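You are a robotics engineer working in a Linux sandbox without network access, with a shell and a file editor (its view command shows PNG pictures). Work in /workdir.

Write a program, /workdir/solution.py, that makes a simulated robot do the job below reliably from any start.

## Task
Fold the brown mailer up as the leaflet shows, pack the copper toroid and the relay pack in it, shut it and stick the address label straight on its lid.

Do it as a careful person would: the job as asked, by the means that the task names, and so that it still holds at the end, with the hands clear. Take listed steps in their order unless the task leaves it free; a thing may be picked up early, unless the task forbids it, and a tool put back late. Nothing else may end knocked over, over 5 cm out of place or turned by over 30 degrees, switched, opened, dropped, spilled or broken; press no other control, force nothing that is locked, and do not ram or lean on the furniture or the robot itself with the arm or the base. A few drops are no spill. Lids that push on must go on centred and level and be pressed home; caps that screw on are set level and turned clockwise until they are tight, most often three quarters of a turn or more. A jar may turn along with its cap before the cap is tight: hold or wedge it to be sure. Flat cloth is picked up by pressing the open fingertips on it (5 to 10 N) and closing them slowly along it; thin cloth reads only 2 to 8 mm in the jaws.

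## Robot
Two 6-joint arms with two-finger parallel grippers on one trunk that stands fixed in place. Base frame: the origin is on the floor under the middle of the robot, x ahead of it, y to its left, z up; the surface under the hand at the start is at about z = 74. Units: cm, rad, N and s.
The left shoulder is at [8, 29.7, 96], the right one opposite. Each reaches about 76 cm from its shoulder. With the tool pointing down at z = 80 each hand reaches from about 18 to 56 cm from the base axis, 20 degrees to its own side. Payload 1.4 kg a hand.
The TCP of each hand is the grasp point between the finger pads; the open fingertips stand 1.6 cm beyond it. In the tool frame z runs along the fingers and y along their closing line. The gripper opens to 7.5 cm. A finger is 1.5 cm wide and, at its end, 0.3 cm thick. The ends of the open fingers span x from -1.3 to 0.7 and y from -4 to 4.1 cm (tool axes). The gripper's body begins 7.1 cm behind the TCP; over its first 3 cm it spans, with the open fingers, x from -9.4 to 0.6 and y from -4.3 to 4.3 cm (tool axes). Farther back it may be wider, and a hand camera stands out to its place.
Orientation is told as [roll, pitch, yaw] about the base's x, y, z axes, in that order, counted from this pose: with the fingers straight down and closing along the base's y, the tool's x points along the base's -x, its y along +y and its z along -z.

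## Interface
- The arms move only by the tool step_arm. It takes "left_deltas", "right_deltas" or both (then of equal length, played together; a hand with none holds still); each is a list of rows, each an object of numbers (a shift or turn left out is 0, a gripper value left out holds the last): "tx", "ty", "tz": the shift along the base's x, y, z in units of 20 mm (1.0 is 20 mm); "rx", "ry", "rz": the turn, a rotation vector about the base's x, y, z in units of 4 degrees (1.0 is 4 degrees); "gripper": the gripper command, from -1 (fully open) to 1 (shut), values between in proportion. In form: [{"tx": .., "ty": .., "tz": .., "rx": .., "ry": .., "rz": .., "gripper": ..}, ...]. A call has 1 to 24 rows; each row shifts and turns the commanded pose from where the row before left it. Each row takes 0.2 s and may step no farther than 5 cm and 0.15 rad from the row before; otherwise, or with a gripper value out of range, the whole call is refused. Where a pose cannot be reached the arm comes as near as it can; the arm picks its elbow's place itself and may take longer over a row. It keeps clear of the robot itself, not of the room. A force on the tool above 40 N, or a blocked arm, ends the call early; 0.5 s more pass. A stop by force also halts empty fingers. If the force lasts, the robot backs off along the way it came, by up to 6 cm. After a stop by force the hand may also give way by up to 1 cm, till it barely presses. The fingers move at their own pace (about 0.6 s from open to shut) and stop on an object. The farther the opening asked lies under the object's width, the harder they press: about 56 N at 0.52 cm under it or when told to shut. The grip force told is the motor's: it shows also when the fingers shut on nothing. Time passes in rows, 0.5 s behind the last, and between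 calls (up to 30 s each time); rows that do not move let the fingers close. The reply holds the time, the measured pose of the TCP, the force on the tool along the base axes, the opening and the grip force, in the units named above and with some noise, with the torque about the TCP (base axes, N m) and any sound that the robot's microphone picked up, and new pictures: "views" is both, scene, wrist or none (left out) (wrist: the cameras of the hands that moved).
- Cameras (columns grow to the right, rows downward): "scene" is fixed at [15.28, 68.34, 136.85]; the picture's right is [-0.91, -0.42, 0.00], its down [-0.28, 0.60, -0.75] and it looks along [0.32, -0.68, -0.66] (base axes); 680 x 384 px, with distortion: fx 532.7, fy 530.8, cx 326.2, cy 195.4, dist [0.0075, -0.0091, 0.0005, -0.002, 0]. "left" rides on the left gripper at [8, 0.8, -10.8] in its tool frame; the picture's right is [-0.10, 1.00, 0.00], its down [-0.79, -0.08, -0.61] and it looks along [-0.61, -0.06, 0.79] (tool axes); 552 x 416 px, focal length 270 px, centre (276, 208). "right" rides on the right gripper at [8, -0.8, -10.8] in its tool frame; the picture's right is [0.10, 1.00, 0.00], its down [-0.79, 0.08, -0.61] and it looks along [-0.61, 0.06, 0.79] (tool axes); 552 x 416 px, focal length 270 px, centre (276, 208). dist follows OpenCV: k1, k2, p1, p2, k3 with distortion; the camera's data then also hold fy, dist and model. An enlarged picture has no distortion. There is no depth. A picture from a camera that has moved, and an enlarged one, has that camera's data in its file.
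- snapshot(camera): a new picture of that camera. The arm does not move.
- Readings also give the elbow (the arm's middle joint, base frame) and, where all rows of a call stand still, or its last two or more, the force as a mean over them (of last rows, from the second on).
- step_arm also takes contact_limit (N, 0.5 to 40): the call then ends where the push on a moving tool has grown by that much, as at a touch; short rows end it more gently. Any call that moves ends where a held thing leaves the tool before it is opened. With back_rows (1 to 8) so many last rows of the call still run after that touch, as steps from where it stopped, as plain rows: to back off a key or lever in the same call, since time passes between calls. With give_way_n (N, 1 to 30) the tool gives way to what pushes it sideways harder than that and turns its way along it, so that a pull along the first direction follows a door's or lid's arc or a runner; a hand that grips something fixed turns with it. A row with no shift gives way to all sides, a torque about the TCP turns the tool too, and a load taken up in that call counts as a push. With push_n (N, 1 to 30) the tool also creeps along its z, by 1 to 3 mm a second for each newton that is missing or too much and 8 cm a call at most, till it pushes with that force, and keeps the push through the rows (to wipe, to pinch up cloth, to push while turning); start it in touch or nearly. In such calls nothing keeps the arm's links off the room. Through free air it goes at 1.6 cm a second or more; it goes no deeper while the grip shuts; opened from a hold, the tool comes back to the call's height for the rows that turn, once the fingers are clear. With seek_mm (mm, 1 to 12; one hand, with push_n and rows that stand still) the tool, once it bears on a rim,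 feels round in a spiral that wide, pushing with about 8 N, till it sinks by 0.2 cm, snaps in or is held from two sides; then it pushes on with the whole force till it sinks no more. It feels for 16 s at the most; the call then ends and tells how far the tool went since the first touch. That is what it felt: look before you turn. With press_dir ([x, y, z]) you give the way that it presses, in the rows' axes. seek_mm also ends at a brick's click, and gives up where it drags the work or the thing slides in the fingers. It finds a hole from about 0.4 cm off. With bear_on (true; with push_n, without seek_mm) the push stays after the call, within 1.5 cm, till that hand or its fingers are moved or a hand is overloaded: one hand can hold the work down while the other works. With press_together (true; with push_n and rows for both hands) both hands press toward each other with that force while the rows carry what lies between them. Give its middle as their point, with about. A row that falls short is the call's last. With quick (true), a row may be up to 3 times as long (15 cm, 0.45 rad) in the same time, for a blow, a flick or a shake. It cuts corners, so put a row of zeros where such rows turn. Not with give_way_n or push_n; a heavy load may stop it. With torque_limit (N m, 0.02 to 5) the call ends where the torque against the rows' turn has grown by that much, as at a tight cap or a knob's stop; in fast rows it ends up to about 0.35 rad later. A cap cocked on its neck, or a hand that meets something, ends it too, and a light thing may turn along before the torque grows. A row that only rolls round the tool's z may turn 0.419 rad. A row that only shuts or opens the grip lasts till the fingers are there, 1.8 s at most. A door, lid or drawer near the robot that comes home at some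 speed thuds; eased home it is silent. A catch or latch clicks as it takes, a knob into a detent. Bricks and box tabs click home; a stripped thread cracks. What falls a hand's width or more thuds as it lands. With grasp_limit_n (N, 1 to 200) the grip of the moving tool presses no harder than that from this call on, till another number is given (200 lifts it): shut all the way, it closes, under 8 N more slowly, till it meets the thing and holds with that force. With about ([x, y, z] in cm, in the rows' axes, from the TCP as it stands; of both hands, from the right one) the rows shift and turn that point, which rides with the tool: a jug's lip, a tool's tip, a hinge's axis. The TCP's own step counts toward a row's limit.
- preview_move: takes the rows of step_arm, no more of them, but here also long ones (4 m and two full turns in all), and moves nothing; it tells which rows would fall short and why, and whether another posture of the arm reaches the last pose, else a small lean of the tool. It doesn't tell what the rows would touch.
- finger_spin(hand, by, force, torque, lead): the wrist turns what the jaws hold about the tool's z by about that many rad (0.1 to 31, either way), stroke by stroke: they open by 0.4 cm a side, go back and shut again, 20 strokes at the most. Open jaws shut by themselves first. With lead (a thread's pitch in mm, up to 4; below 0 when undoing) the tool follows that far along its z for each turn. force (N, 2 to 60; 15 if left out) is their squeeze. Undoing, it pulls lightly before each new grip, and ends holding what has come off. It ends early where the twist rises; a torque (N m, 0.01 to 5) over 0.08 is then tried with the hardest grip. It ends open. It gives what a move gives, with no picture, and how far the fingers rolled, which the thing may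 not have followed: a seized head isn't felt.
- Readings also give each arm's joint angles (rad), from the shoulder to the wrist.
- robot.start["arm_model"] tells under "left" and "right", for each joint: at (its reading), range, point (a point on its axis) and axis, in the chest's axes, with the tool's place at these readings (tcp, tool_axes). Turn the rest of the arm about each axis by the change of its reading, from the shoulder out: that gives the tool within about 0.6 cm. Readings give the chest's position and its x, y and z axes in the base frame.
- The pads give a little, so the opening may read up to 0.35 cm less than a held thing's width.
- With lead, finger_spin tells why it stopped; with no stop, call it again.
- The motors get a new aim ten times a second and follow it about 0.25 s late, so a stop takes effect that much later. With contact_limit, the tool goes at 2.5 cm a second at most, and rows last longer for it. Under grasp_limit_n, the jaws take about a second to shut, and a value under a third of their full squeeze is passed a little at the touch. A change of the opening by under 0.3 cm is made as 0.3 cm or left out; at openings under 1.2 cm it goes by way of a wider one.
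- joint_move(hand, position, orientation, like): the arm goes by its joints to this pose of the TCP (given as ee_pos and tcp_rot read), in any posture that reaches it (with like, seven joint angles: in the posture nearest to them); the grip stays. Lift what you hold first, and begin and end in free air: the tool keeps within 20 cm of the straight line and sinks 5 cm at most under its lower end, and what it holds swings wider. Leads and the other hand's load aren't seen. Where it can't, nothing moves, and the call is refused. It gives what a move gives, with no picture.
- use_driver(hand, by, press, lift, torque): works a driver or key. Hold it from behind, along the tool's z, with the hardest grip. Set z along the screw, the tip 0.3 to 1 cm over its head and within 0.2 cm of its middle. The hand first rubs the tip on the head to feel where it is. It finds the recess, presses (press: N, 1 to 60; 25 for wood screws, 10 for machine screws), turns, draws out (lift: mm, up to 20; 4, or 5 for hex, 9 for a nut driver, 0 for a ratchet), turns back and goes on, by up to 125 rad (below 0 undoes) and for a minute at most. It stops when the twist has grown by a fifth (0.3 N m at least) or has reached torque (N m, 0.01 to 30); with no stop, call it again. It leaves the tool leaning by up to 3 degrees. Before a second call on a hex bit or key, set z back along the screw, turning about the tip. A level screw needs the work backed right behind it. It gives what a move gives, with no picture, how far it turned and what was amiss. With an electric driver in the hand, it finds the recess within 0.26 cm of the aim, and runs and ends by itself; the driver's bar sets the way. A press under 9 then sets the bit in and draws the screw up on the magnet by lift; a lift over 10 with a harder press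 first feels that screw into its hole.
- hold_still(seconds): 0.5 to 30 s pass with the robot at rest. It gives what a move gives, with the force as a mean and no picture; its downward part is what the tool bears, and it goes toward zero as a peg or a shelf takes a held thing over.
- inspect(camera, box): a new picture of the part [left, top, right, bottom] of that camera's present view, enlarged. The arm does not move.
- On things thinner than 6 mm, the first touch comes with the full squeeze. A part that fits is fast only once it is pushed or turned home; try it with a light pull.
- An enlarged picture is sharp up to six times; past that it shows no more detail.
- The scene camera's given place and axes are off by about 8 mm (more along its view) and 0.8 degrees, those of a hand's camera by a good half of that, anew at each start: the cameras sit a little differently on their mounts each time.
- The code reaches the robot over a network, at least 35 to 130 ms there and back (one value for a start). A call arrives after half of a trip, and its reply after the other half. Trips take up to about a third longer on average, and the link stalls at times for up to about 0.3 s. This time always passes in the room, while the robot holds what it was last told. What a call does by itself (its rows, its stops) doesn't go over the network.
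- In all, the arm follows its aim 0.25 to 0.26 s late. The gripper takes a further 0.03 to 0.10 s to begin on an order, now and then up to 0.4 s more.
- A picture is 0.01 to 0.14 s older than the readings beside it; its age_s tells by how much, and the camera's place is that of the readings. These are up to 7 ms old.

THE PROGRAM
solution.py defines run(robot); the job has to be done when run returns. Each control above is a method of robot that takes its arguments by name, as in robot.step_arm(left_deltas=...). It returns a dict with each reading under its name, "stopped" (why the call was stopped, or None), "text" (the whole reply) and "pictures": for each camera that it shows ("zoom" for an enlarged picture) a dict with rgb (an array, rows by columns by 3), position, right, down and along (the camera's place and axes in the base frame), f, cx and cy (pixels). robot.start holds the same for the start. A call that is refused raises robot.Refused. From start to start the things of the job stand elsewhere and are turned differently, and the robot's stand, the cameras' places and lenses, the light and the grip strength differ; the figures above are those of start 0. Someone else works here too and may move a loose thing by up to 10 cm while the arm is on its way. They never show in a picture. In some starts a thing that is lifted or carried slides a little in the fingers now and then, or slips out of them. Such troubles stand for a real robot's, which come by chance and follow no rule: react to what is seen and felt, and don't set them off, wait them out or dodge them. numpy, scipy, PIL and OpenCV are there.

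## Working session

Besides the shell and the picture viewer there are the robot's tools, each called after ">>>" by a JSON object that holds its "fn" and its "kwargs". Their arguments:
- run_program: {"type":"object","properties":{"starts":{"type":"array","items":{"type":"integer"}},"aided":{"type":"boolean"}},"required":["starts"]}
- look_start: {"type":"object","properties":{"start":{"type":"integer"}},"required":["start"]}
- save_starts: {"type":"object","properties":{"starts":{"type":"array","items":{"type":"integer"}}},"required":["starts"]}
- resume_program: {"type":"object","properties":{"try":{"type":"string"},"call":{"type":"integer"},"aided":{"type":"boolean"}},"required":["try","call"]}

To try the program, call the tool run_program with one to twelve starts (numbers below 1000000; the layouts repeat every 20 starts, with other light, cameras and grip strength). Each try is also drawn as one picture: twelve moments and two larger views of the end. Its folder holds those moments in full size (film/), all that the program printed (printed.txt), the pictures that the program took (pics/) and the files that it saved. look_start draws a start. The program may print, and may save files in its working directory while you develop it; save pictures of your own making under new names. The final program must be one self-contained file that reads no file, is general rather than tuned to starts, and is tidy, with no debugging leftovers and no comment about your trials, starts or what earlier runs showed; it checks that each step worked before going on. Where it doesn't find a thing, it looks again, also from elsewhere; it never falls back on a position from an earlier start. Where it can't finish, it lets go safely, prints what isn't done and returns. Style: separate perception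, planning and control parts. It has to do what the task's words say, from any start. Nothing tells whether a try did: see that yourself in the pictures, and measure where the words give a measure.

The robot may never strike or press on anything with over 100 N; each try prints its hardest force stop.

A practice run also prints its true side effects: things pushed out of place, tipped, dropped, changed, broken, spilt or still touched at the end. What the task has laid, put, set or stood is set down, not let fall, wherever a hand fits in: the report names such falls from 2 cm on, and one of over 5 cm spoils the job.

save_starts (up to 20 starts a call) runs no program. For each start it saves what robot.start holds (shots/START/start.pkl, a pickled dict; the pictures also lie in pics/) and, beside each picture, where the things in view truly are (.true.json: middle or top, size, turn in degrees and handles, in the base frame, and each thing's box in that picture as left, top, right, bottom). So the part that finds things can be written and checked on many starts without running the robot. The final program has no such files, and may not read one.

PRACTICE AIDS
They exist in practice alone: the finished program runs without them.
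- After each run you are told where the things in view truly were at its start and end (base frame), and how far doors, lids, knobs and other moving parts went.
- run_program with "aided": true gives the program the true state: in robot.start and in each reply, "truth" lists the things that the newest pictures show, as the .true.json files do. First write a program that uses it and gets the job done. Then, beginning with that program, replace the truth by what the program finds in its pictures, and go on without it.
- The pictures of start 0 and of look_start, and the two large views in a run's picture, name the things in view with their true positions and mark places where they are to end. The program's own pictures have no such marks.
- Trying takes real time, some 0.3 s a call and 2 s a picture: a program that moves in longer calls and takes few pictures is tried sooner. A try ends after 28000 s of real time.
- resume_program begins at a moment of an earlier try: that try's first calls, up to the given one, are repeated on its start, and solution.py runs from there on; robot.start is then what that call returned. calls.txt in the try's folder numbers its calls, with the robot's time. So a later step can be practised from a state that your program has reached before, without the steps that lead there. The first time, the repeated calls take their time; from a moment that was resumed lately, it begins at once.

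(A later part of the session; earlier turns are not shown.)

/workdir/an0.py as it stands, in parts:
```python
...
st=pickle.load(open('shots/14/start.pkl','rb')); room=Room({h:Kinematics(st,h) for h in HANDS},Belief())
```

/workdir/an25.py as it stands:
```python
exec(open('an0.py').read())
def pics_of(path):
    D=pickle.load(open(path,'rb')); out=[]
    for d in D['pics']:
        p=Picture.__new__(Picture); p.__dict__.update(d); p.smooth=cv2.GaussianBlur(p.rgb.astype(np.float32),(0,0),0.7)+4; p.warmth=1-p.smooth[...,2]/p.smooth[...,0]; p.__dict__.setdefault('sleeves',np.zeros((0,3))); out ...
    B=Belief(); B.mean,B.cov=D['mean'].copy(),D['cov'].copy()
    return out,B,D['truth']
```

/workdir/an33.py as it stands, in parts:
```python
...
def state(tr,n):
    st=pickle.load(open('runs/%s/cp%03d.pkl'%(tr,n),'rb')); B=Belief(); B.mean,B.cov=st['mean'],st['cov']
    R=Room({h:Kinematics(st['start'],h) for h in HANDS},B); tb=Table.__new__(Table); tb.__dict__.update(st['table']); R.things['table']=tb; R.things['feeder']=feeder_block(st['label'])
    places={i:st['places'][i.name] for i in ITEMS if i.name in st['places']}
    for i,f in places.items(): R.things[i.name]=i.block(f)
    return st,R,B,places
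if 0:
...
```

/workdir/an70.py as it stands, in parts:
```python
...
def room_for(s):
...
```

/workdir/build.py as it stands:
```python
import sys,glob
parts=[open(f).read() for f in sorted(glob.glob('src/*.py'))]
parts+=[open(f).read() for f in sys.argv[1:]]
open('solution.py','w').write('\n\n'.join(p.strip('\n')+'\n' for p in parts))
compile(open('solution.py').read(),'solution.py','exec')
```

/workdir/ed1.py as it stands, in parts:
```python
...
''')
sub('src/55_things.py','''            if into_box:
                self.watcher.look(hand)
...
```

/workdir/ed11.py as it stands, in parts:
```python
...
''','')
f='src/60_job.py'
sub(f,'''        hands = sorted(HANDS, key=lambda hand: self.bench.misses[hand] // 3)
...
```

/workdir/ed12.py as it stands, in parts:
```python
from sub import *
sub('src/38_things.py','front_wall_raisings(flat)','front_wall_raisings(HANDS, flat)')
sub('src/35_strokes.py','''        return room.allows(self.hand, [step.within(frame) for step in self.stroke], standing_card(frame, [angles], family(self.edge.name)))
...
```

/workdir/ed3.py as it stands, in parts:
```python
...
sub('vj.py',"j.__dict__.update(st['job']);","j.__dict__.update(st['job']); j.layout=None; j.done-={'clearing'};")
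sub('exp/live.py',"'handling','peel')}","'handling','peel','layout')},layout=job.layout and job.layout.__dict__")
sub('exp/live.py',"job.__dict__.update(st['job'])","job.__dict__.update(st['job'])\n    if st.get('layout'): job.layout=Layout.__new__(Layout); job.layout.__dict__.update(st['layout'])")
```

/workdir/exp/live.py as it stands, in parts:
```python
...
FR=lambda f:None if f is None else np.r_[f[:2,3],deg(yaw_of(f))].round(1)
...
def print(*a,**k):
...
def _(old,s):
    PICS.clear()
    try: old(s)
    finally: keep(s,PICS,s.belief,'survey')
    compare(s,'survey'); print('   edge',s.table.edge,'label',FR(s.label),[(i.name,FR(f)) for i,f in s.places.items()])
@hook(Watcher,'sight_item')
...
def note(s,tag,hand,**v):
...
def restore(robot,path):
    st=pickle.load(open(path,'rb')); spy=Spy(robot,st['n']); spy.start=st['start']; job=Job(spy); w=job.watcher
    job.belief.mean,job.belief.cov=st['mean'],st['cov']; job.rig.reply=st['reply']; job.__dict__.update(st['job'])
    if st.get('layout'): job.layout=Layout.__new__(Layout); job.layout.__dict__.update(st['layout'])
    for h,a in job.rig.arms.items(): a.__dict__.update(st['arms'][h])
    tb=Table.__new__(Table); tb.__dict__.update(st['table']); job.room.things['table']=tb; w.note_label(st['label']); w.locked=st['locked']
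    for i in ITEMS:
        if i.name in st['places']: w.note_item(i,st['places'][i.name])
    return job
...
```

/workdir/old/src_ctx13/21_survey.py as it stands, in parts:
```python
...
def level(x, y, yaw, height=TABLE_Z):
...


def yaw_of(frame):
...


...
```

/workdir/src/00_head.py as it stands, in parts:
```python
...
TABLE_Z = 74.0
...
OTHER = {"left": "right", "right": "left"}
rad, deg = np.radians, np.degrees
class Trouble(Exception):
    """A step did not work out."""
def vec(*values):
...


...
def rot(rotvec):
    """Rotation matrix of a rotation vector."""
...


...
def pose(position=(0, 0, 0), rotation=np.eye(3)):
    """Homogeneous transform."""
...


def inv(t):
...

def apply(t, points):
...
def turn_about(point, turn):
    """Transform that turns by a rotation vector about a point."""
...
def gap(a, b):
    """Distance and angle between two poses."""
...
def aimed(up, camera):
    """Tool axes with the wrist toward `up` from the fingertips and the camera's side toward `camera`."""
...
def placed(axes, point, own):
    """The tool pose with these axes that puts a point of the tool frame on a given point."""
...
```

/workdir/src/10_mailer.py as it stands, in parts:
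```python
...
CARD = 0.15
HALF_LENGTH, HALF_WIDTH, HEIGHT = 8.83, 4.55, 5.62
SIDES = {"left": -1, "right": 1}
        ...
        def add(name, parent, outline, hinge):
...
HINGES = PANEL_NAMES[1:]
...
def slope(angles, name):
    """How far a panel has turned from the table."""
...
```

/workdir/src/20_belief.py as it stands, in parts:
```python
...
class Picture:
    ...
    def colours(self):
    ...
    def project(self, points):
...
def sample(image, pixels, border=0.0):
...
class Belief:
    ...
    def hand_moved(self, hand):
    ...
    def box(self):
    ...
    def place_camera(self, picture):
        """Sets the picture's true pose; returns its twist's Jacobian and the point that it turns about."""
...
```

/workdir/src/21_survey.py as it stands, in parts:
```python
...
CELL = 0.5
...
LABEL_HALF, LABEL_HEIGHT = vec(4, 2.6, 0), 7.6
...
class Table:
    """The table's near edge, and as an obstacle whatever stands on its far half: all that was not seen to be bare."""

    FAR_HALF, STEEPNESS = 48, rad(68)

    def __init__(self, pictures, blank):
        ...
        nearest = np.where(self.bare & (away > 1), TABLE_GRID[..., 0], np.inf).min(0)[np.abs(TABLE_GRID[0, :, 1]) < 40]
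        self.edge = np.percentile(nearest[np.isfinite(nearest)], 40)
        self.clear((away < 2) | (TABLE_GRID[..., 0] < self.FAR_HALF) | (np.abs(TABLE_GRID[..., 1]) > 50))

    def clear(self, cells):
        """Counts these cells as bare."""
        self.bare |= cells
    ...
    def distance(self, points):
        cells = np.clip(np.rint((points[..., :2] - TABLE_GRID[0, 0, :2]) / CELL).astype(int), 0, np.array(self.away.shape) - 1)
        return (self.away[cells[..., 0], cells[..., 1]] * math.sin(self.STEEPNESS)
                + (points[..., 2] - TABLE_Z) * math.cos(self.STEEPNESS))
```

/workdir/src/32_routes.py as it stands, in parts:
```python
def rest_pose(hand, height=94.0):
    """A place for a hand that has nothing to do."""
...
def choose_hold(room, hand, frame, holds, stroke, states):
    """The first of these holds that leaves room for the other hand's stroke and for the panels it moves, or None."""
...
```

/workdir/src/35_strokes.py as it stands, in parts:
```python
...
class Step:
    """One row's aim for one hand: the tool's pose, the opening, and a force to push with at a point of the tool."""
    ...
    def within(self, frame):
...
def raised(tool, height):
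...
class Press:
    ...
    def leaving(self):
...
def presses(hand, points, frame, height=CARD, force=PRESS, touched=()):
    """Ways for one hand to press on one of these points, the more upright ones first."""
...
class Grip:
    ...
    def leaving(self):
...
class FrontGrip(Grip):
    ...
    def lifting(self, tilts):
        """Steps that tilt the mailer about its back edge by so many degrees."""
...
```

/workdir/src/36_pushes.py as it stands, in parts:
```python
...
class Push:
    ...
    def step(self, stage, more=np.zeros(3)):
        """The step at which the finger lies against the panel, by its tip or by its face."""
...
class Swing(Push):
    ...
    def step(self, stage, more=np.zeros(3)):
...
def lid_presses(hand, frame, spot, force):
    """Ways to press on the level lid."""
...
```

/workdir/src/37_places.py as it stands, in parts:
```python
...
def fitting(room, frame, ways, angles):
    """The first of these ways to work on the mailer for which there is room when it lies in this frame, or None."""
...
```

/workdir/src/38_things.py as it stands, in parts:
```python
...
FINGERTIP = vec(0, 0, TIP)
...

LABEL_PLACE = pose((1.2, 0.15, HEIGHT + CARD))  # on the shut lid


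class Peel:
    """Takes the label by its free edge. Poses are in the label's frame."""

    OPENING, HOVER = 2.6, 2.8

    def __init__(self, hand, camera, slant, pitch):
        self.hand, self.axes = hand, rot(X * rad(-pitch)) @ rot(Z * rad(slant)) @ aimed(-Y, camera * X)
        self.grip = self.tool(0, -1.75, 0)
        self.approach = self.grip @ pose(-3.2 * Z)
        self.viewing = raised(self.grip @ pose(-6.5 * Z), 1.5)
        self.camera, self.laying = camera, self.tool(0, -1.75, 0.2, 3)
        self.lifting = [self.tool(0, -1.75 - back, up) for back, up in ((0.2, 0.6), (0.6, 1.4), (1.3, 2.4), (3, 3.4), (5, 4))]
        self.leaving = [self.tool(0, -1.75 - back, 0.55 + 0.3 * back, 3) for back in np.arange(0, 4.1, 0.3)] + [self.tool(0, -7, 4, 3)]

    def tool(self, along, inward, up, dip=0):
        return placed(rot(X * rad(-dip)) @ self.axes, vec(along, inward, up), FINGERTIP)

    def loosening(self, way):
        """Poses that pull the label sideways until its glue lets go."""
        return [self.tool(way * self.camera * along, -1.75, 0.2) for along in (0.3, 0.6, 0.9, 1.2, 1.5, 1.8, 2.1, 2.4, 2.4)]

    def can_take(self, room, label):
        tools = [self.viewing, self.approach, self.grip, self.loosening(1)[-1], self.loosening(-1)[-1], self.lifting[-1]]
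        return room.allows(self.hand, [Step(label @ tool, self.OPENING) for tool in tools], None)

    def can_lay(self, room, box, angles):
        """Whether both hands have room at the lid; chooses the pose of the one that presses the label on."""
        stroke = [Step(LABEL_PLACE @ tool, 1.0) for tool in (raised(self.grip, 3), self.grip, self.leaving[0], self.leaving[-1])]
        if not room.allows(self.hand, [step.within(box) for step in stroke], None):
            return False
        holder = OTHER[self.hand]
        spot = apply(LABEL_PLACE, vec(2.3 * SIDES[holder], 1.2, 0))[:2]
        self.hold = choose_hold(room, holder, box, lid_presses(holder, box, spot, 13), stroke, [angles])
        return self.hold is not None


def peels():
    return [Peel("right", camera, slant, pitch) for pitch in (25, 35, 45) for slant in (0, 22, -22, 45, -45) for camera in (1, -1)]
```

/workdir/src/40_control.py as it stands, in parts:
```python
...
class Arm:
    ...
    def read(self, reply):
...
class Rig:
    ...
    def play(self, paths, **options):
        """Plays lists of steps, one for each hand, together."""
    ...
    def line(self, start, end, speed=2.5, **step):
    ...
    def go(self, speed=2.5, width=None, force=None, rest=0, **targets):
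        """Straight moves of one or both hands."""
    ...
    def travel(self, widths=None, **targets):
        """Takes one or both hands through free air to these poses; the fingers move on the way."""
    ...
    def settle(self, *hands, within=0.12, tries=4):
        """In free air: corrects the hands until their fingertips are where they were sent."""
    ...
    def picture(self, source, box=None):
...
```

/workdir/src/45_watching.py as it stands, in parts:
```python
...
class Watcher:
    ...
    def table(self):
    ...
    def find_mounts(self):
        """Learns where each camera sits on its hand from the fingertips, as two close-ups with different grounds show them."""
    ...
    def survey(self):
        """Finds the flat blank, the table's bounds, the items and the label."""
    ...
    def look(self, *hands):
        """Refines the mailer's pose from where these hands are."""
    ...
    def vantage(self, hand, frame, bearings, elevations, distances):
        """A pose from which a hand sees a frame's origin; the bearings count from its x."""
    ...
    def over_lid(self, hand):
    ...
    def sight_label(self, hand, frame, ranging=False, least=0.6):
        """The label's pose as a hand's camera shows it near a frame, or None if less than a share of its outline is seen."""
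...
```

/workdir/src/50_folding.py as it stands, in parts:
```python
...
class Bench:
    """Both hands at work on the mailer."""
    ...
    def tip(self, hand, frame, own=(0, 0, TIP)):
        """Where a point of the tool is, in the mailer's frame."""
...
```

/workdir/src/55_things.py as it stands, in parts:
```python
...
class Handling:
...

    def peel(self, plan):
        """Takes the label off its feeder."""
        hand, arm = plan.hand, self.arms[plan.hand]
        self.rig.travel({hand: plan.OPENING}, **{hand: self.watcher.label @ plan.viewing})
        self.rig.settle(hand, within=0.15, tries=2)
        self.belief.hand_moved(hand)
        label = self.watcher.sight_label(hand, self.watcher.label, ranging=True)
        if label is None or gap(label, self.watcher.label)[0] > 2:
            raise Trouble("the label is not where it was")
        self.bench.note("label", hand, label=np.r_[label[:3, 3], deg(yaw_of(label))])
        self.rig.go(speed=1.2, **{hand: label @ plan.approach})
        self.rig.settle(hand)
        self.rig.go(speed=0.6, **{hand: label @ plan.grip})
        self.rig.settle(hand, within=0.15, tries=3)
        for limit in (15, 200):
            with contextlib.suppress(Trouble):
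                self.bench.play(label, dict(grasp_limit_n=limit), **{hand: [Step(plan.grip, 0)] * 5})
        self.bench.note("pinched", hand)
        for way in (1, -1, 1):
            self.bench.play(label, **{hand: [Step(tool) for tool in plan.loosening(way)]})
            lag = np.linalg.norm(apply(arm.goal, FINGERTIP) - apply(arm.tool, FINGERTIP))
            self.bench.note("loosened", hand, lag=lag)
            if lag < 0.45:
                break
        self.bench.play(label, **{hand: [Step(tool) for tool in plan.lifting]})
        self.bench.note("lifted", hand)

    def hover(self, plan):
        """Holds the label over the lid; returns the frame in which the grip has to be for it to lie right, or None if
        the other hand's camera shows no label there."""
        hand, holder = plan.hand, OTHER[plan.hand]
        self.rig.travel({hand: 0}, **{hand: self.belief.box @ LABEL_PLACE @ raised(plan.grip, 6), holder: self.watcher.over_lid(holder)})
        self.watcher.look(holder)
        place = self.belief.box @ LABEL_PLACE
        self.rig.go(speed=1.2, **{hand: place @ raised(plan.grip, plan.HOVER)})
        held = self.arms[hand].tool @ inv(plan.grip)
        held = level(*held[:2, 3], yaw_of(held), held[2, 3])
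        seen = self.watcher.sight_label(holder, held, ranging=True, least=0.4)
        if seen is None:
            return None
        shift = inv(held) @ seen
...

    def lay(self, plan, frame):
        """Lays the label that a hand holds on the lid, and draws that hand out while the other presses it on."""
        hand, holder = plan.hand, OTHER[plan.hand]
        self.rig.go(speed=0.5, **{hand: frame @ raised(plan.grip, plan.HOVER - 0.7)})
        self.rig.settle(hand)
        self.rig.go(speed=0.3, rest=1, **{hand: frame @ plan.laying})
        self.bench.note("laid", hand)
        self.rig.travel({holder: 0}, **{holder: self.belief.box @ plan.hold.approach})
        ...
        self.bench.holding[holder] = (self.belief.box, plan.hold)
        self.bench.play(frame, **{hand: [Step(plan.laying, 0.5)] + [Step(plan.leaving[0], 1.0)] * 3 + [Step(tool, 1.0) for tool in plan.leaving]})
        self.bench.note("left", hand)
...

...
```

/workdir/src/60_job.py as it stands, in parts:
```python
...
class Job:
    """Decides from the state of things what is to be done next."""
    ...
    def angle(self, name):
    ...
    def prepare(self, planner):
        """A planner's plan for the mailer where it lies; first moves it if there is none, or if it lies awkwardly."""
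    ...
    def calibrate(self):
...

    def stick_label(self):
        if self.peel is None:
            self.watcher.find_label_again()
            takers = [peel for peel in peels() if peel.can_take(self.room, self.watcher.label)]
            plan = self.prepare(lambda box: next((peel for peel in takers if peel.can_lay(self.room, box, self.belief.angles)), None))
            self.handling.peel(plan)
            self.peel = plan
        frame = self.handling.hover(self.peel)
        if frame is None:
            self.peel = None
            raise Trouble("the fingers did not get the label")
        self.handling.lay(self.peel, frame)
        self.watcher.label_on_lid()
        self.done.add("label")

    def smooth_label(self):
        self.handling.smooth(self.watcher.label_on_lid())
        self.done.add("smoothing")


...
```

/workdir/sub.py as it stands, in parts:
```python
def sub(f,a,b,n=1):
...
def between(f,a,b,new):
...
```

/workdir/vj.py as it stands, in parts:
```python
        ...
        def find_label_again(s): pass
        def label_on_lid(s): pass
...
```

View /workdir/runs/136_start131/film.png

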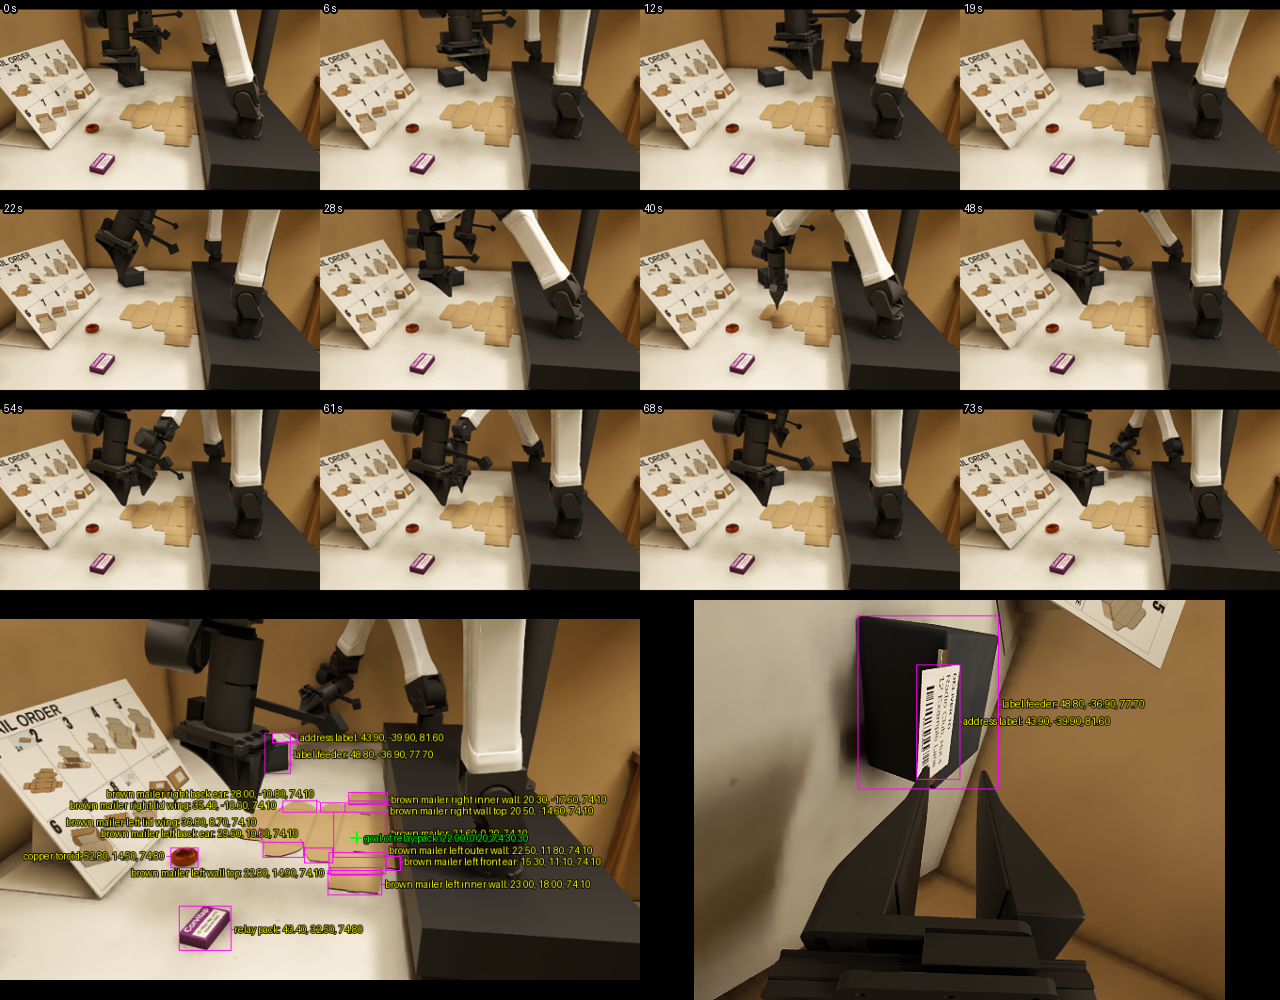

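```bash
cd /workdir && grep -n "TABLE_GRID\b.*=\|^CELL\|def from_above" -A3 src/*.py | head -30; cat > an72.py <<'E'
exec(open('an33.py').read())
import glob
done={}
for f in sorted(glob.glob('runs/13[3-7]_start*/k0*_survey.pkl'))+sorted(glob.glob('runs/130_start*/k0*_survey.pkl'))+sorted(glob.glob('runs/12[89]_start*/k0*_survey.pkl')):
    s=int(f.split('start')[1].split('/')[0])%20
    done.setdefault(s,f)
tiles=[]
xs,ys=np.meshgrid(np.arange(80,5,-0.5),np.arange(-20,-90,-0.5),indexing='ij'); G=np.stack([xs,ys,0*xs+74],-1)
for s in range(20):
    im=np.zeros(G.shape,np.uint8)
    if s in done:
        P,B,T=pics_of(done[s])
        for p in P:
            if p.source!='right': continue
            B.place_camera(p); px=p.project(G.reshape(-1,3)).reshape(*G.shape[:2],2).astype('f4'); ok=(px>=0).all(-1)&(px<p.size-1).all(-1)&(px[...,1]<200+np.abs(px[...,0]-276)*0.8)
            im[ok]=cv2.remap(p.rgb,px[...,0],px[...,1],1)[ok]
    im=cv2.resize(im,None,fx=2,fy=2)
    for y in (-50,-60,-70): cv2.line(im,(int((-20-y)*4),0),(int((-20-y)*4),300),(0,0,255),1)
    cv2.putText(im,str(s),(3,15),0,.6,(255,0,255),2); tiles.append(im)
cv2.imwrite('v/a.jpg',np.vstack([np.hstack(tiles[i:i+5]) for i in range(0,20,5)])[...,::-1])
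E
python3 an72.py
```

```text
src/21_survey.py:3:CELL = 0.5
src/21_survey.py:4:TABLE_GRID = np.stack(np.meshgrid(np.arange(6, 86, CELL), np.arange(-62, 62, CELL), [TABLE_Z], indexing="ij"), -1)[:, :, 0]
src/21_survey.py-5-
src/21_survey.py-6-
src/21_survey.py:7:def from_above(picture, image, height=0.0):
src/21_survey.py-8-    """An image of the picture's size, laid out on the table's grid at a height above it; 0 where out of view."""
src/21_survey.py-9-    points = TABLE_GRID + height * Z
src/21_survey.py-10-    return sample(image.astype(np.float32), picture.project(points)) * (apply(inv(picture.pose), points)[..., 2] > 1)
--
src/21_survey.py:176:        away = cKDTree(apply(blank, BLANK)).query(TABLE_GRID, distance_upper_bound=5)[0]
src/21_survey.py-177-        for picture in pictures:
src/21_survey.py-178-            colours = picture.colours
src/21_survey.py-179-            shade = cv2.GaussianBlur(np.log(colours.light), (0, 0), 0.8)
```

View /workdir/v/a.jpg

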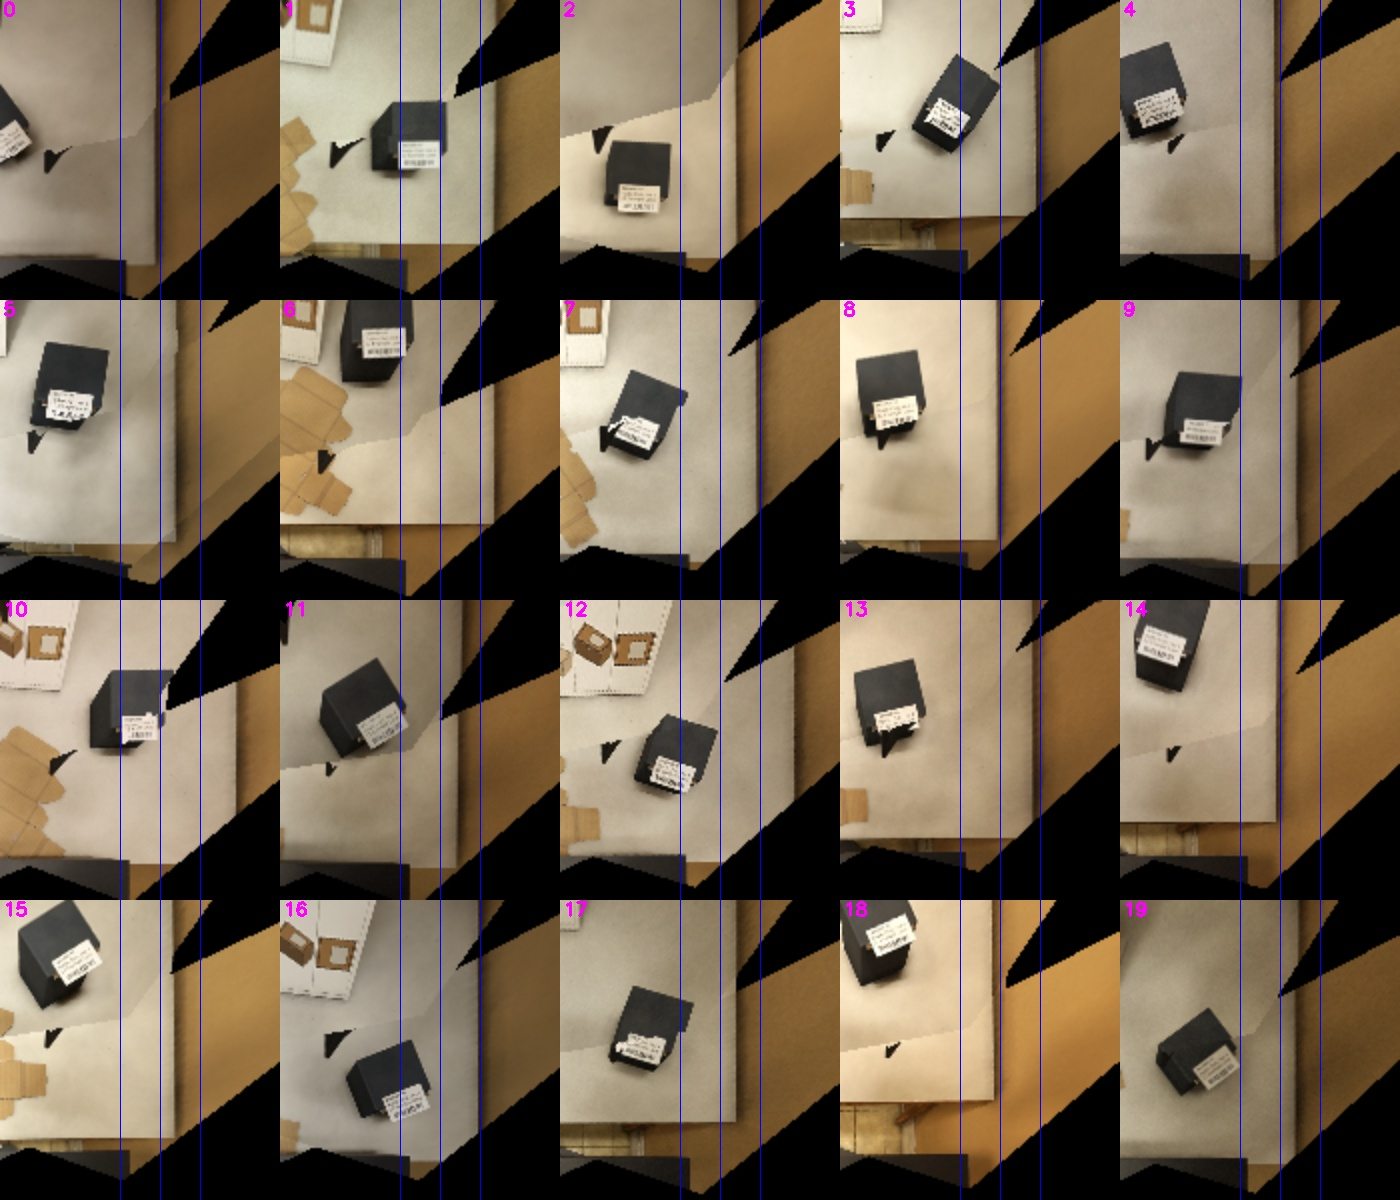

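```bash
cd /workdir
python3 - <<'E'
from sub import *
sub('src/21_survey.py','''    """The table's near edge, and as an obstacle whatever stands on its far half: all that was not seen to be bare."""
''','''    """The table's near edge, and as obstacles the wall along its right side and whatever stands on its far half: all
    that was not seen to be bare."""
''')
sub('src/21_survey.py','''        self.edge = np.percentile(nearest[np.isfinite(nearest)], 40)
''','''        self.edge = np.percentile(nearest[np.isfinite(nearest)], 40)
        strip = np.stack(np.meshgrid(np.arange(28, 45, 2), np.arange(-84, -55, CELL), [TABLE_Z], indexing="ij"), -1)[:, :, 0]
        pale = np.max([sample(np.float32(p.colours.pale), p.project(strip)) for p in pictures if p.source == "right"], 0) > 0.9
        self.side = np.median(np.where(pale, strip[..., 1], -56).min(1))
''')
sub('src/21_survey.py','''        return (self.away[cells[..., 0], cells[..., 1]] * math.sin(self.STEEPNESS)
                + (points[..., 2] - TABLE_Z) * math.cos(self.STEEPNESS))''','''        far = self.away[cells[..., 0], cells[..., 1]] * math.sin(self.STEEPNESS) + (points[..., 2] - TABLE_Z) * math.cos(self.STEEPNESS)
        return np.minimum(far, points[..., 1] - self.side - 1)''')
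between('src/38_things.py','LABEL_PLACE = ',None,'''LABEL_PLACE = pose((1.2, 0.15, HEIGHT + CARD))  # on the shut lid
FLAP, BITE = 1.73, 0.95  # of the label's free strip: its width, and how much of it the fingers take


def flap_bent(angle):
    return turn_about((FLAP - LABEL_HALF[1]) * Y, -angle * X)


class Peel:
    """Pinches the label in the middle of its free edge and twists it off its backing; it then lies in the plane of the
    fingers' faces. Poses are in the label's frame."""

    hand, TEST_LIFT = "right", 1.5

    def __init__(self, camera, slant, pitch):
        self.pitch, self.twists = rad(pitch), []
        self.flat = placed(rot(Z * rad(slant)) @ aimed(-Y, camera * X), (BITE - LABEL_HALF[1]) * Y, FINGERTIP)
        self.grip, self.opening = self.closing(0), 2 * FLAP * math.sin(self.pitch) + 1.2
        self.astride = self.closing(self.pitch)
        self.approach = self.astride @ pose(-3.2 * Z)
        self.viewing = raised(self.astride @ pose(-6.3 * Z), 1.2)
        self.lifting = [pose((0, -back, up)) @ self.grip for back, up in ((0.2, 2.5), (0.6, 4), (1, 5.5), (1.5, 7))]

    def closing(self, angle):
        """The pose in which the lower finger has the strip's edge, while the strip has still to rise by an angle."""
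        return flap_bent(self.pitch) @ pose(FLAP * (1 - math.cos(angle)) * Y) @ self.flat

    def twisted(self, degrees):
        return turn_about(apply(self.grip, FINGERTIP), Y * rad(degrees)) @ self.grip

    def can_take(self, room, label):
        """Whether the hand has room at the feeder; chooses the twists that it has room for."""
        allows = lambda tools, width: room.allows(self.hand, [Step(label @ tool, width) for tool in tools], None)
        if not allows([self.viewing, self.approach, self.astride], self.opening) or not allows([self.grip, self.lifting[-1]], 0):
            return False
        self.twists = [twist for twist in (15, -15, 21, -21, 27, -27) if allows([self.twisted(twist)], 0)]
        return any(abs(twist) > 20 for twist in self.twists)


def peels():
    """The ways to take the label, the preferred ones first."""
    kinds = sorted(itertools.product((25, 35, 45, 55, 65), (0, 22, -22)), key=lambda kind: kind[0] + 0.6 * abs(kind[1]))
    return (Peel(camera, slant, pitch) for pitch, slant in kinds for camera in (1, -1))


class Laying:
    """Sets the far edge of the held label on the lid and lowers the rest; the other hand presses it on while the
    fingers let go. Poses are in the frame of the label's place."""

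    def __init__(self, peel, pitch):
        self.hand, self.flat, self.pitch, self.hold = peel.hand, peel.flat, rad(pitch), None
        self.lowering = [self.tool(self.pitch * share) for share in np.linspace(1, 0, 7)]
        self.hovering, last = raised(self.lowering[0], 1.4), self.lowering[-1]
        self.leaving = [pose((0, -back, 0.35 + 0.3 * back)) @ last for back in np.arange(0, 4.1, 0.3)] + [pose((0, -5, 4)) @ last]

    def tool(self, slope):
        """The pose while the label rises from its far edge at a slope."""
        return turn_about(LABEL_HALF[1] * Y, -slope * X) @ flap_bent(self.pitch - slope) @ self.flat

    def fits(self, room, box, angles):
        """Whether both hands have room at the lid; chooses the pose of the one that presses the label on."""
        stroke = [Step(LABEL_PLACE @ tool, 1.0) for tool in (raised(self.hovering, 4), self.lowering[-1], self.leaving[-1])]
        if not room.allows(self.hand, [step.within(box) for step in stroke], None):
            return False
        holder = OTHER[self.hand]
        spot = apply(LABEL_PLACE, vec(2.3 * SIDES[holder], 1.2, 0))[:2]
        self.hold = choose_hold(room, holder, box, lid_presses(holder, box, spot, 13), stroke, [angles])
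        return self.hold is not None


def layings(peel):
    return (Laying(peel, pitch) for pitch in (22, 28, 35))
''')
between('src/55_things.py','    def peel(self, plan):','    def lay(','''    def peel(self, plan):
        """Takes the label off its feeder."""
        hand, arm = plan.hand, self.arms[plan.hand]
        self.rig.travel({hand: plan.opening}, **{hand: self.watcher.label @ plan.viewing})
        self.rig.settle(hand, within=0.2, tries=2)
        self.belief.hand_moved(hand)
        label = self.watcher.sight_label(hand, self.watcher.label, ranging=True)
        if label is None or gap(label, self.watcher.label)[0] > 2:
            raise Trouble("the label is not where it was")
        self.rig.go(speed=1.2, **{hand: label @ plan.approach})
        self.rig.settle(hand, within=0.15, tries=3)
        try:
            self.rig.go(speed=0.6, **{hand: label @ plan.astride})
            self.rig.settle(hand, within=0.22, tries=2)
            self.bench.note("astride", hand, label=label)
            self.bench.play(label, **{hand: [Step(plan.closing(plan.pitch / 2), max(1.5, plan.opening / 2))] * 3 + [Step(plan.grip, 0)] * 5})
            self.bench.note("pinched", hand, label=label)
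            for twist in plan.twists:
                height = self.bench.tip(hand, label)[2]
                self.bench.play(label, **{hand: [Step(plan.twisted(twist * share)) for share in (0.25, 0.5, 0.7, 0.85, 1, 1)]})
                self.bench.note("twisted", hand, label=label)
                self.bench.play(label, **{hand: [Step(raised(plan.twisted(twist * (1 - k)), plan.TEST_LIFT * k)) for k in (0.25, 0.5, 0.75, 1)]})
                self.bench.note("tested", hand, label=label)
                if self.bench.tip(hand, label)[2] > height + 0.6 * plan.TEST_LIFT:
                    return self.bench.play(label, **{hand: [Step(tool) for tool in plan.lifting]})
                self.bench.play(label, **{hand: [Step(plan.grip)] * 2})
            raise Trouble("the label did not come off its backing")
        except Trouble:
            self.bench.play(label, **{hand: [Step(plan.astride @ pose(-back * Z), plan.opening) for back in (0, 0, 0, 0.5, 1, 2, 3.5, 5)]})
            raise

    def hover(self, plan):
        """Holds the label over the lid; returns the frame for the hand's poses in which it will lie right, or None if
        the other hand's camera shows no label there."""
        hand, holder = plan.hand, OTHER[plan.hand]
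        self.rig.travel({hand: 0}, **{hand: self.belief.box @ LABEL_PLACE @ raised(plan.hovering, 4), holder: self.watcher.over_lid(holder)})
        self.watcher.look(holder)
        place = self.belief.box @ LABEL_PLACE
        self.rig.go(speed=1.2, **{hand: place @ plan.hovering})
        self.rig.settle(hand, within=0.2, tries=2)
        held = self.arms[hand].tool @ inv(plan.flat)
        seen = self.watcher.sight_label(holder, held, ranging=True, least=0.4)
        if seen is None:
            return None
        shift = inv(held) @ seen
        self.bench.note("hovering", hand, off=np.r_[shift[:3, 3], deg(yaw_of(shift))])
        return place @ inv(level(*(inv(place) @ seen - inv(place) @ held)[:2, 3], yaw_of(shift), 0))

''')
sub('src/55_things.py','''        self.rig.go(speed=0.5, **{hand: frame @ raised(plan.grip, plan.HOVER - 0.7)})
        self.rig.settle(hand)
        self.rig.go(speed=0.3, rest=1, **{hand: frame @ plan.laying})
''','''        self.rig.go(speed=0.5, **{hand: frame @ raised(plan.hovering, -0.4)})
        self.rig.settle(hand)
        self.bench.play(frame, **{hand: [Step(raised(plan.lowering[0], z)) for z in (0.7, 0.35)] + [Step(tool) for tool in plan.lowering]})
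''')
sub('src/55_things.py','[Step(plan.laying, 0.5)]','[Step(plan.lowering[-1], 0.5)]')
between('src/60_job.py','    def stick_label(self):','    def smooth_label','''    def stick_label(self):
        if self.peel is None:
            self.watcher.find_label_again()
            takers = list(itertools.islice((peel for peel in peels() if peel.can_take(self.room, self.watcher.label)), 4))
            peel = self.prepare(lambda box: next((peel for peel in takers if fitting(self.room, box, layings(peel), self.belief.angles)), None))
            self.handling.peel(peel)
            self.peel = peel
        plan = fitting(self.room, self.belief.box, layings(self.peel), self.belief.angles)
        frame = self.handling.hover(plan)
        if frame is None:
            self.peel = None
            raise Trouble("the fingers did not get the label")
        self.handling.lay(plan, frame)
        self.watcher.label_on_lid()
        self.done.add("label")

''')
sub('exp/live.py',"job.room.things['table']=tb;","tb.__dict__.setdefault('side',min(-58,st['label'][1,3]-24)); job.room.things['table']=tb;")
sub('exp/live.py',"print('   edge',s.table.edge,","print('   edge',s.table.edge,'side',s.table.side,")
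sub('an33.py',"R.things['table']=tb;","tb.__dict__.setdefault('side',min(-58,st['label'][1,3]-24)); R.things['table']=tb;")
E
cat an0.py | head; cat > an73.py <<'E'
exec(open('an70.py').read().split("if __name__")[0])
SIDE={0:-59,1:-74,2:-64,3:-69,4:-59,5:-64,6:-74,7:-69,8:-59,9:-64,10:-79,11:-64,12:-79,13:-69,14:-59,15:-64,16:-70,17:-64,18:-58.5,19:-64}
shut={n:rad(90) for n in HINGES}
class W:
    def __init__(s,y): s.y=y
    def distance(s,p): return p[...,1]-s.y-1
for s in range(20):
    R,L=room_for(s); R.things['wall']=W(SIDE[s]+0.5)
    T=list(itertools.islice((p for p in peels() if p.can_take(R,L)),4))
    d=lambda p:'p%d s%d c%d %s'%(round(deg(p.pitch)),round(deg(math.atan2(-p.flat[0,2],p.flat[1,2]))),np.sign(p.flat[0,0]),p.twists[-2:])
    print(s,' | '.join(d(p) for p in T))
R,L=room_for(5)
for cam in (1,-1):
  for sl in (0,22,-22):
    p=Peel(cam,sl,25); print('cam',cam,'slant',sl)
    for y,yaw in ((0,-90),(-9,-90),(-18,-90),(0,-70),(0,-55),(-9,-70),(9,-70),(0,-110)):
        print('   y',y,'yaw',yaw,' '.join('%d:%s'%(q,''.join('*' if Laying(p,q).fits(R,level(x,y,rad(yaw)),shut) else '.' for x in range(33,52,2))) for q in (15,22,28,35,45)))
E
python3 build.py && python3 an73.py
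```

```text
import pickle,glob,time,sys
for f in sorted(glob.glob('src/*.py')): exec(open(f).read())
np.set_printoptions(precision=1,suppress=True,linewidth=200)
st=pickle.load(open('shots/14/start.pkl','rb')); room=Room({h:Kinematics(st,h) for h in HANDS},Belief())
0 p25 s0 c-1 [27, -27] | p35 s0 c-1 [27, -27] | p25 s22 c-1 [-21, -27] | p45 s0 c-1 [27, -27]
1 p25 s0 c-1 [27, -27] | p35 s0 c-1 [27, -27] | p25 s22 c-1 [-21, -27] | p45 s0 c-1 [27, -27]
2 p65 s0 c-1 [-21, 27] | p65 s22 c-1 [-21, -27] | p65 s-22 c1 [21, 27]
3 p25 s0 c1 [27, -27] | p35 s0 c1 [27, -27] | p35 s0 c-1 [27, -27] | p25 s-22 c1 [27, -27]
4 p25 s0 c-1 [27, -27] | p35 s0 c1 [-21, 27] | p35 s0 c-1 [27, -27] | p25 s22 c-1 [-21, -27]
5 p25 s0 c1 [27, -27] | p35 s0 c1 [27, -27] | p35 s0 c-1 [27, -27] | p25 s22 c-1 [-21, -27]
6 p25 s0 c1 [-21, 27] | p25 s0 c-1 [27, -27] | p35 s0 c1 [-21, 27] | p35 s0 c-1 [27, -27]
7 p35 s0 c1 [27, -27] | p25 s-22 c1 [27, -27] | p45 s0 c1 [27, -27] | p45 s0 c-1 [27, -27]
8 p25 s0 c-1 [27, -27] | p35 s0 c1 [27, -27] | p35 s0 c-1 [27, -27] | p25 s22 c-1 [-21, -27]
9 p35 s0 c-1 [27, -27] | p25 s22 c-1 [-21, -27] | p25 s-22 c1 [21, 27] | p45 s0 c1 [27, -27]
10 p25 s0 c-1 [27, -27] | p35 s0 c-1 [27, -27] | p25 s22 c-1 [-21, -27] | p45 s0 c-1 [27, -27]
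11 p25 s-22 c-1 [21, 27] | p45 s0 c-1 [-21, -27] | p35 s-22 c-1 [27, -27] | p55 s0 c-1 [-21, -27]
12 p45 s0 c-1 [21, 27] | p35 s22 c-1 [27, -27] | p55 s0 c1 [27, -27] | p55 s0 c-1 [27, -27]
13 p25 s0 c-1 [27, -27] | p35 s0 c-1 [27, -27] | p25 s22 c-1 [-21, -27] | p45 s0 c1 [27, -27]
14 p25 s0 c1 [27, -27] | p25 s0 c-1 [-21, -27] | p35 s0 c1 [27, -27] | p35 s0 c-1 [-21, -27]
15 p25 s0 c-1 [27, -27] | p35 s0 c-1 [27, -27] | p25 s-22 c1 [21, 27] | p25 s-22 c-1 [-21, 27]
16 p55 s0 c-1 [-15, -21] | p65 s0 c-1 [-21, -27]
17 p25 s-22 c1 [-21, 27] | p45 s0 c1 [27, -27] | p45 s0 c-1 [27, -27] | p35 s22 c-1 [-21, -27]
18 p25 s0 c1 [21, 27] | p25 s0 c-1 [27, -27] | p35 s0 c1 [21, 27] | p35 s0 c-1 [27, -27]
19 p55 s0 c-1 [-21, -27] | p45 s-22 c-1 [-21, 27] | p65 s0 c-1 [-21, -27] | p55 s-22 c-1 [-21, 27]
cam 1 slant 0
   y 0 yaw -90 15:......**** 22:....****** 28:...******* 35:.********* 45:**********
   y -9 yaw -90 15:.......*** 22:....****** 28:...******* 35:.********* 45:*********.
   y -18 yaw -90 15:.......... 22:......**** 28:...******* 35:.********* 45:*******...
   y 0 yaw -70 15:.......*** 22:.....***** 28:...******* 35:..******** 45:**********
   y 0 yaw -55 15:........** 22:.....***** 28:..******** 35:..******** 45:**********
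   y -9 yaw -70 15:.......... 22:......**** 28:...******* 35:..******** 45:**********
   y 9 yaw -70 15:......**** 22:.....***** 28:...******* 35:..******** 45:**********
   y 0 yaw -110 15:.......... 22:...**..... 28:..**...... 35:.**....... 45:..........
cam 1 slant 22
   y 0 yaw -90 15:........** 22:......**** 28:...******* 35:.********* 45:**********
   y -9 yaw -90 15:.......... 22:......**** 28:...******* 35:.********* 45:**********
   y -18 yaw -90 15:.......... 22:.........* 28:.......*** 35:......**** 45:...*******
   y 0 yaw -70 15:.........* 22:.....***** 28:..******** 35:.********* 45:**********
   y 0 yaw -55 15:........** 22:....****** 28:..******** 35:********** 45:**********
   y -9 yaw -70 15:.......... 22:.......*** 28:.....***** 35:....****** 45:.*********
   y 9 yaw -70 15:.......*** 22:.....***** 28:..******** 35:.********* 45:**********
   y 0 yaw -110 15:.......*** 22:....****** 28:...******* 35:.********* 45:**********
cam 1 slant -22
   y 0 yaw -90 15:.......... 22:....*..... 28:...*...... 35:.......... 45:..........
   y -9 yaw -90 15:.......... 22:.......... 28:..*....... 35:.......... 45:..........
   y -18 yaw -90 15:.......... 22:.......... 28:.......... 35:.......... 45:..........
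   y 0 yaw -70 15:......**** 22:.....***** 28:...******* 35:..******** 45:.*********
   y 0 yaw -55 15:........** 22:......**** 28:...******* 35:...******* 45:.*********
   y -9 yaw -70 15:.......**. 22:.....****. 28:...******. 35:..*******. 45:.********.
   y 9 yaw -70 15:......**** 22:.....***** 28:...******* 35:..******** 45:.*****....
   y 0 yaw -110 15:.......... 22:.......... 28:.......... 35:.......... 45:..........
cam -1 slant 0
   y 0 yaw -90 15:.......*** 22:........** 28:.......... 35:.......... 45:..........
   y -9 yaw -90 15:.......... 22:......**** 28:......**** 35:.......*** 45:........**
   y -18 yaw -90 15:.......... 22:.........* 28:.......*** 35:......**** 45:...*******
   y 0 yaw -70 15:.........* 22:....****** 28:..******** 35:.********* 45:..********
   y 0 yaw -55 15:........** 22:....****** 28:.********* 35:********** 45:**********
   y -9 yaw -70 15:.......... 22:.......*** 28:.....***** 35:....****** 45:.*********
   y 9 yaw -70 15:......**** 22:....****** 28:...******* 35:....****** 45:.....*****
   y 0 yaw -110 15:.......... 22:.......... 28:.......... 35:.......... 45:..........
cam -1 slant 22
   y 0 yaw -90 15:.........* 22:.....***** 28:....****** 35:.....***** 45:........**
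   y -9 yaw -90 15:.......... 22:........** 28:.....***** 35:....****** 45:...*******
   y -18 yaw -90 15:.......... 22:........** 28:......**** 35:.....***** 45:....******
   y 0 yaw -70 15:........** 22:.....***** 28:.********* 35:********** 45:**********
   y 0 yaw -55 15:.....***** 22:..******** 28:********** 35:********** 45:**********
   y -9 yaw -70 15:.........* 22:.....***** 28:...******* 35:..******** 45:.*********
   y 9 yaw -70 15:......**** 22:...******* 28:.********* 35:********** 45:**********
   y 0 yaw -110 15:........** 22:.......... 28:.......... 35:.......... 45:..........
cam -1 slant -22
   y 0 yaw -90 15:.......... 22:.......... 28:.......... 35:.......... 45:..........
   y -9 yaw -90 15:.......... 22:.......... 28:.......... 35:.......... 45:..........
   y -18 yaw -90 15:.......... 22:.......*.. 28:.......... 35:.......... 45:..........
   y 0 yaw -70 15:.......*** 22:.....***** 28:......**** 35:.......*** 45:........**
   y 0 yaw -55 15:........** 22:.....***** 28:..******** 35:********** 45:.*********
   y -9 yaw -70 15:.......... 22:......**** 28:...******* 35:...******* 45:....******
   y 9 yaw -70 15:......**** 22:........** 28:.......... 35:.......... 45:..........
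   y 0 yaw -110 15:.......... 22:.......... 28:.......... 35:.......... 45:..........
```

```bash
cd /workdir && cat > exp/l3.py <<'E'
_note=Bench.note
def note2(s,tag,hand,label=None,**v):
    rig=s.rig; a=rig.arms[hand]; r=rig.reply
    if tag in('laid','left','on','smoothed'): p=rig.picture('left',[116,20,436,260])
    else: p=rig.picture(hand,[176,100,376,250])
    cv2.imwrite('z%03d_%s.jpg'%(rig.robot.n,tag),p.rgb[...,::-1])
    fr=rig.robot.fresh; t=fr.get('address label',{}); f=next((v for k,v in fr.items() if 'feeder' in k),{})
    if label is None: label=s.belief.box@LABEL_PLACE
    print('  %s[%d] tip %s w %.2f f %s m %.2f'%(tag,rig.robot.n,apply(inv(label)@a.tool,FINGERTIP).round(2),a.opening,(label[:3,:3].T@r[hand+'_wrist_force']).round(0),(label[:3,:3].T@r[hand+'_moment'])[1]),'L',t.get('centre'),t.get('yaw'),t.get('tilt'),t.get('foot_top_z'),'F',f.get('centre'),f.get('yaw'),f.get('tilt'),*[np.round(x,1) for x in v.values()])
Bench.note=note2
def lid_presses(hand, frame, spot, force): return presses(hand,[spot],frame,CARD,force,("lid",))
def real_run(robot):
    global LABEL_PLACE
    job=Job(robot); w=job.watcher; rig=job.rig; B=job.belief
    w.find_mounts(); w.survey(); w.calibrate(); w.find_label_again()
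    peel=next((p for p in peels() if p.can_take(job.room,w.label)),None)
    print('PEEL pitch',round(deg(peel.pitch)),'slant',round(deg(math.atan2(-peel.flat[0,2],peel.flat[1,2]))),'cam',np.sign(peel.flat[0,0]),peel.twists)
    plan=None
    for q in (35,45):
      for v in (14.5,0,7.4,20.5):
        for yaw in (-90,-70,-55,-40):
            if plan is None:
                LABEL_PLACE=level(0,v,rad(yaw)-yaw_of(B.box),CARD); plan=fitting(job.room,B.box,[Laying(peel,q)],B.angles)
    job.handling.peel(peel); job.bench.note('lifted','right')
    if plan is None: return print('no laying')
    print('LAY pitch',deg(plan.pitch),FR(B.box@LABEL_PLACE))
    w.over_lid=lambda hand: w.vantage(hand,B.box@LABEL_PLACE,90-SIDES[hand]*vec(90,105,75,120,140),(50,42,58),(26,30))
    frame=job.handling.hover(plan)
    if frame is None: return print('no label')
    job.handling.lay(plan,frame)
    rig.travel(right=rest_pose('right'),left=w.over_lid('left')); w.look('left'); job.bench.note('on','left')
    m=rig.robot.fresh.get('brown mailer'); t=rig.robot.fresh.get('address label')
    if m and t: print('RESULT',FR(inv(level(*m['centre'][:2],rad(m['yaw']))@LABEL_PLACE)@level(*t['centre'][:2],rad(t['yaw']))),t)
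E
python3 build.py exp/live.py exp/l3.py
```

```text
(no output)
```

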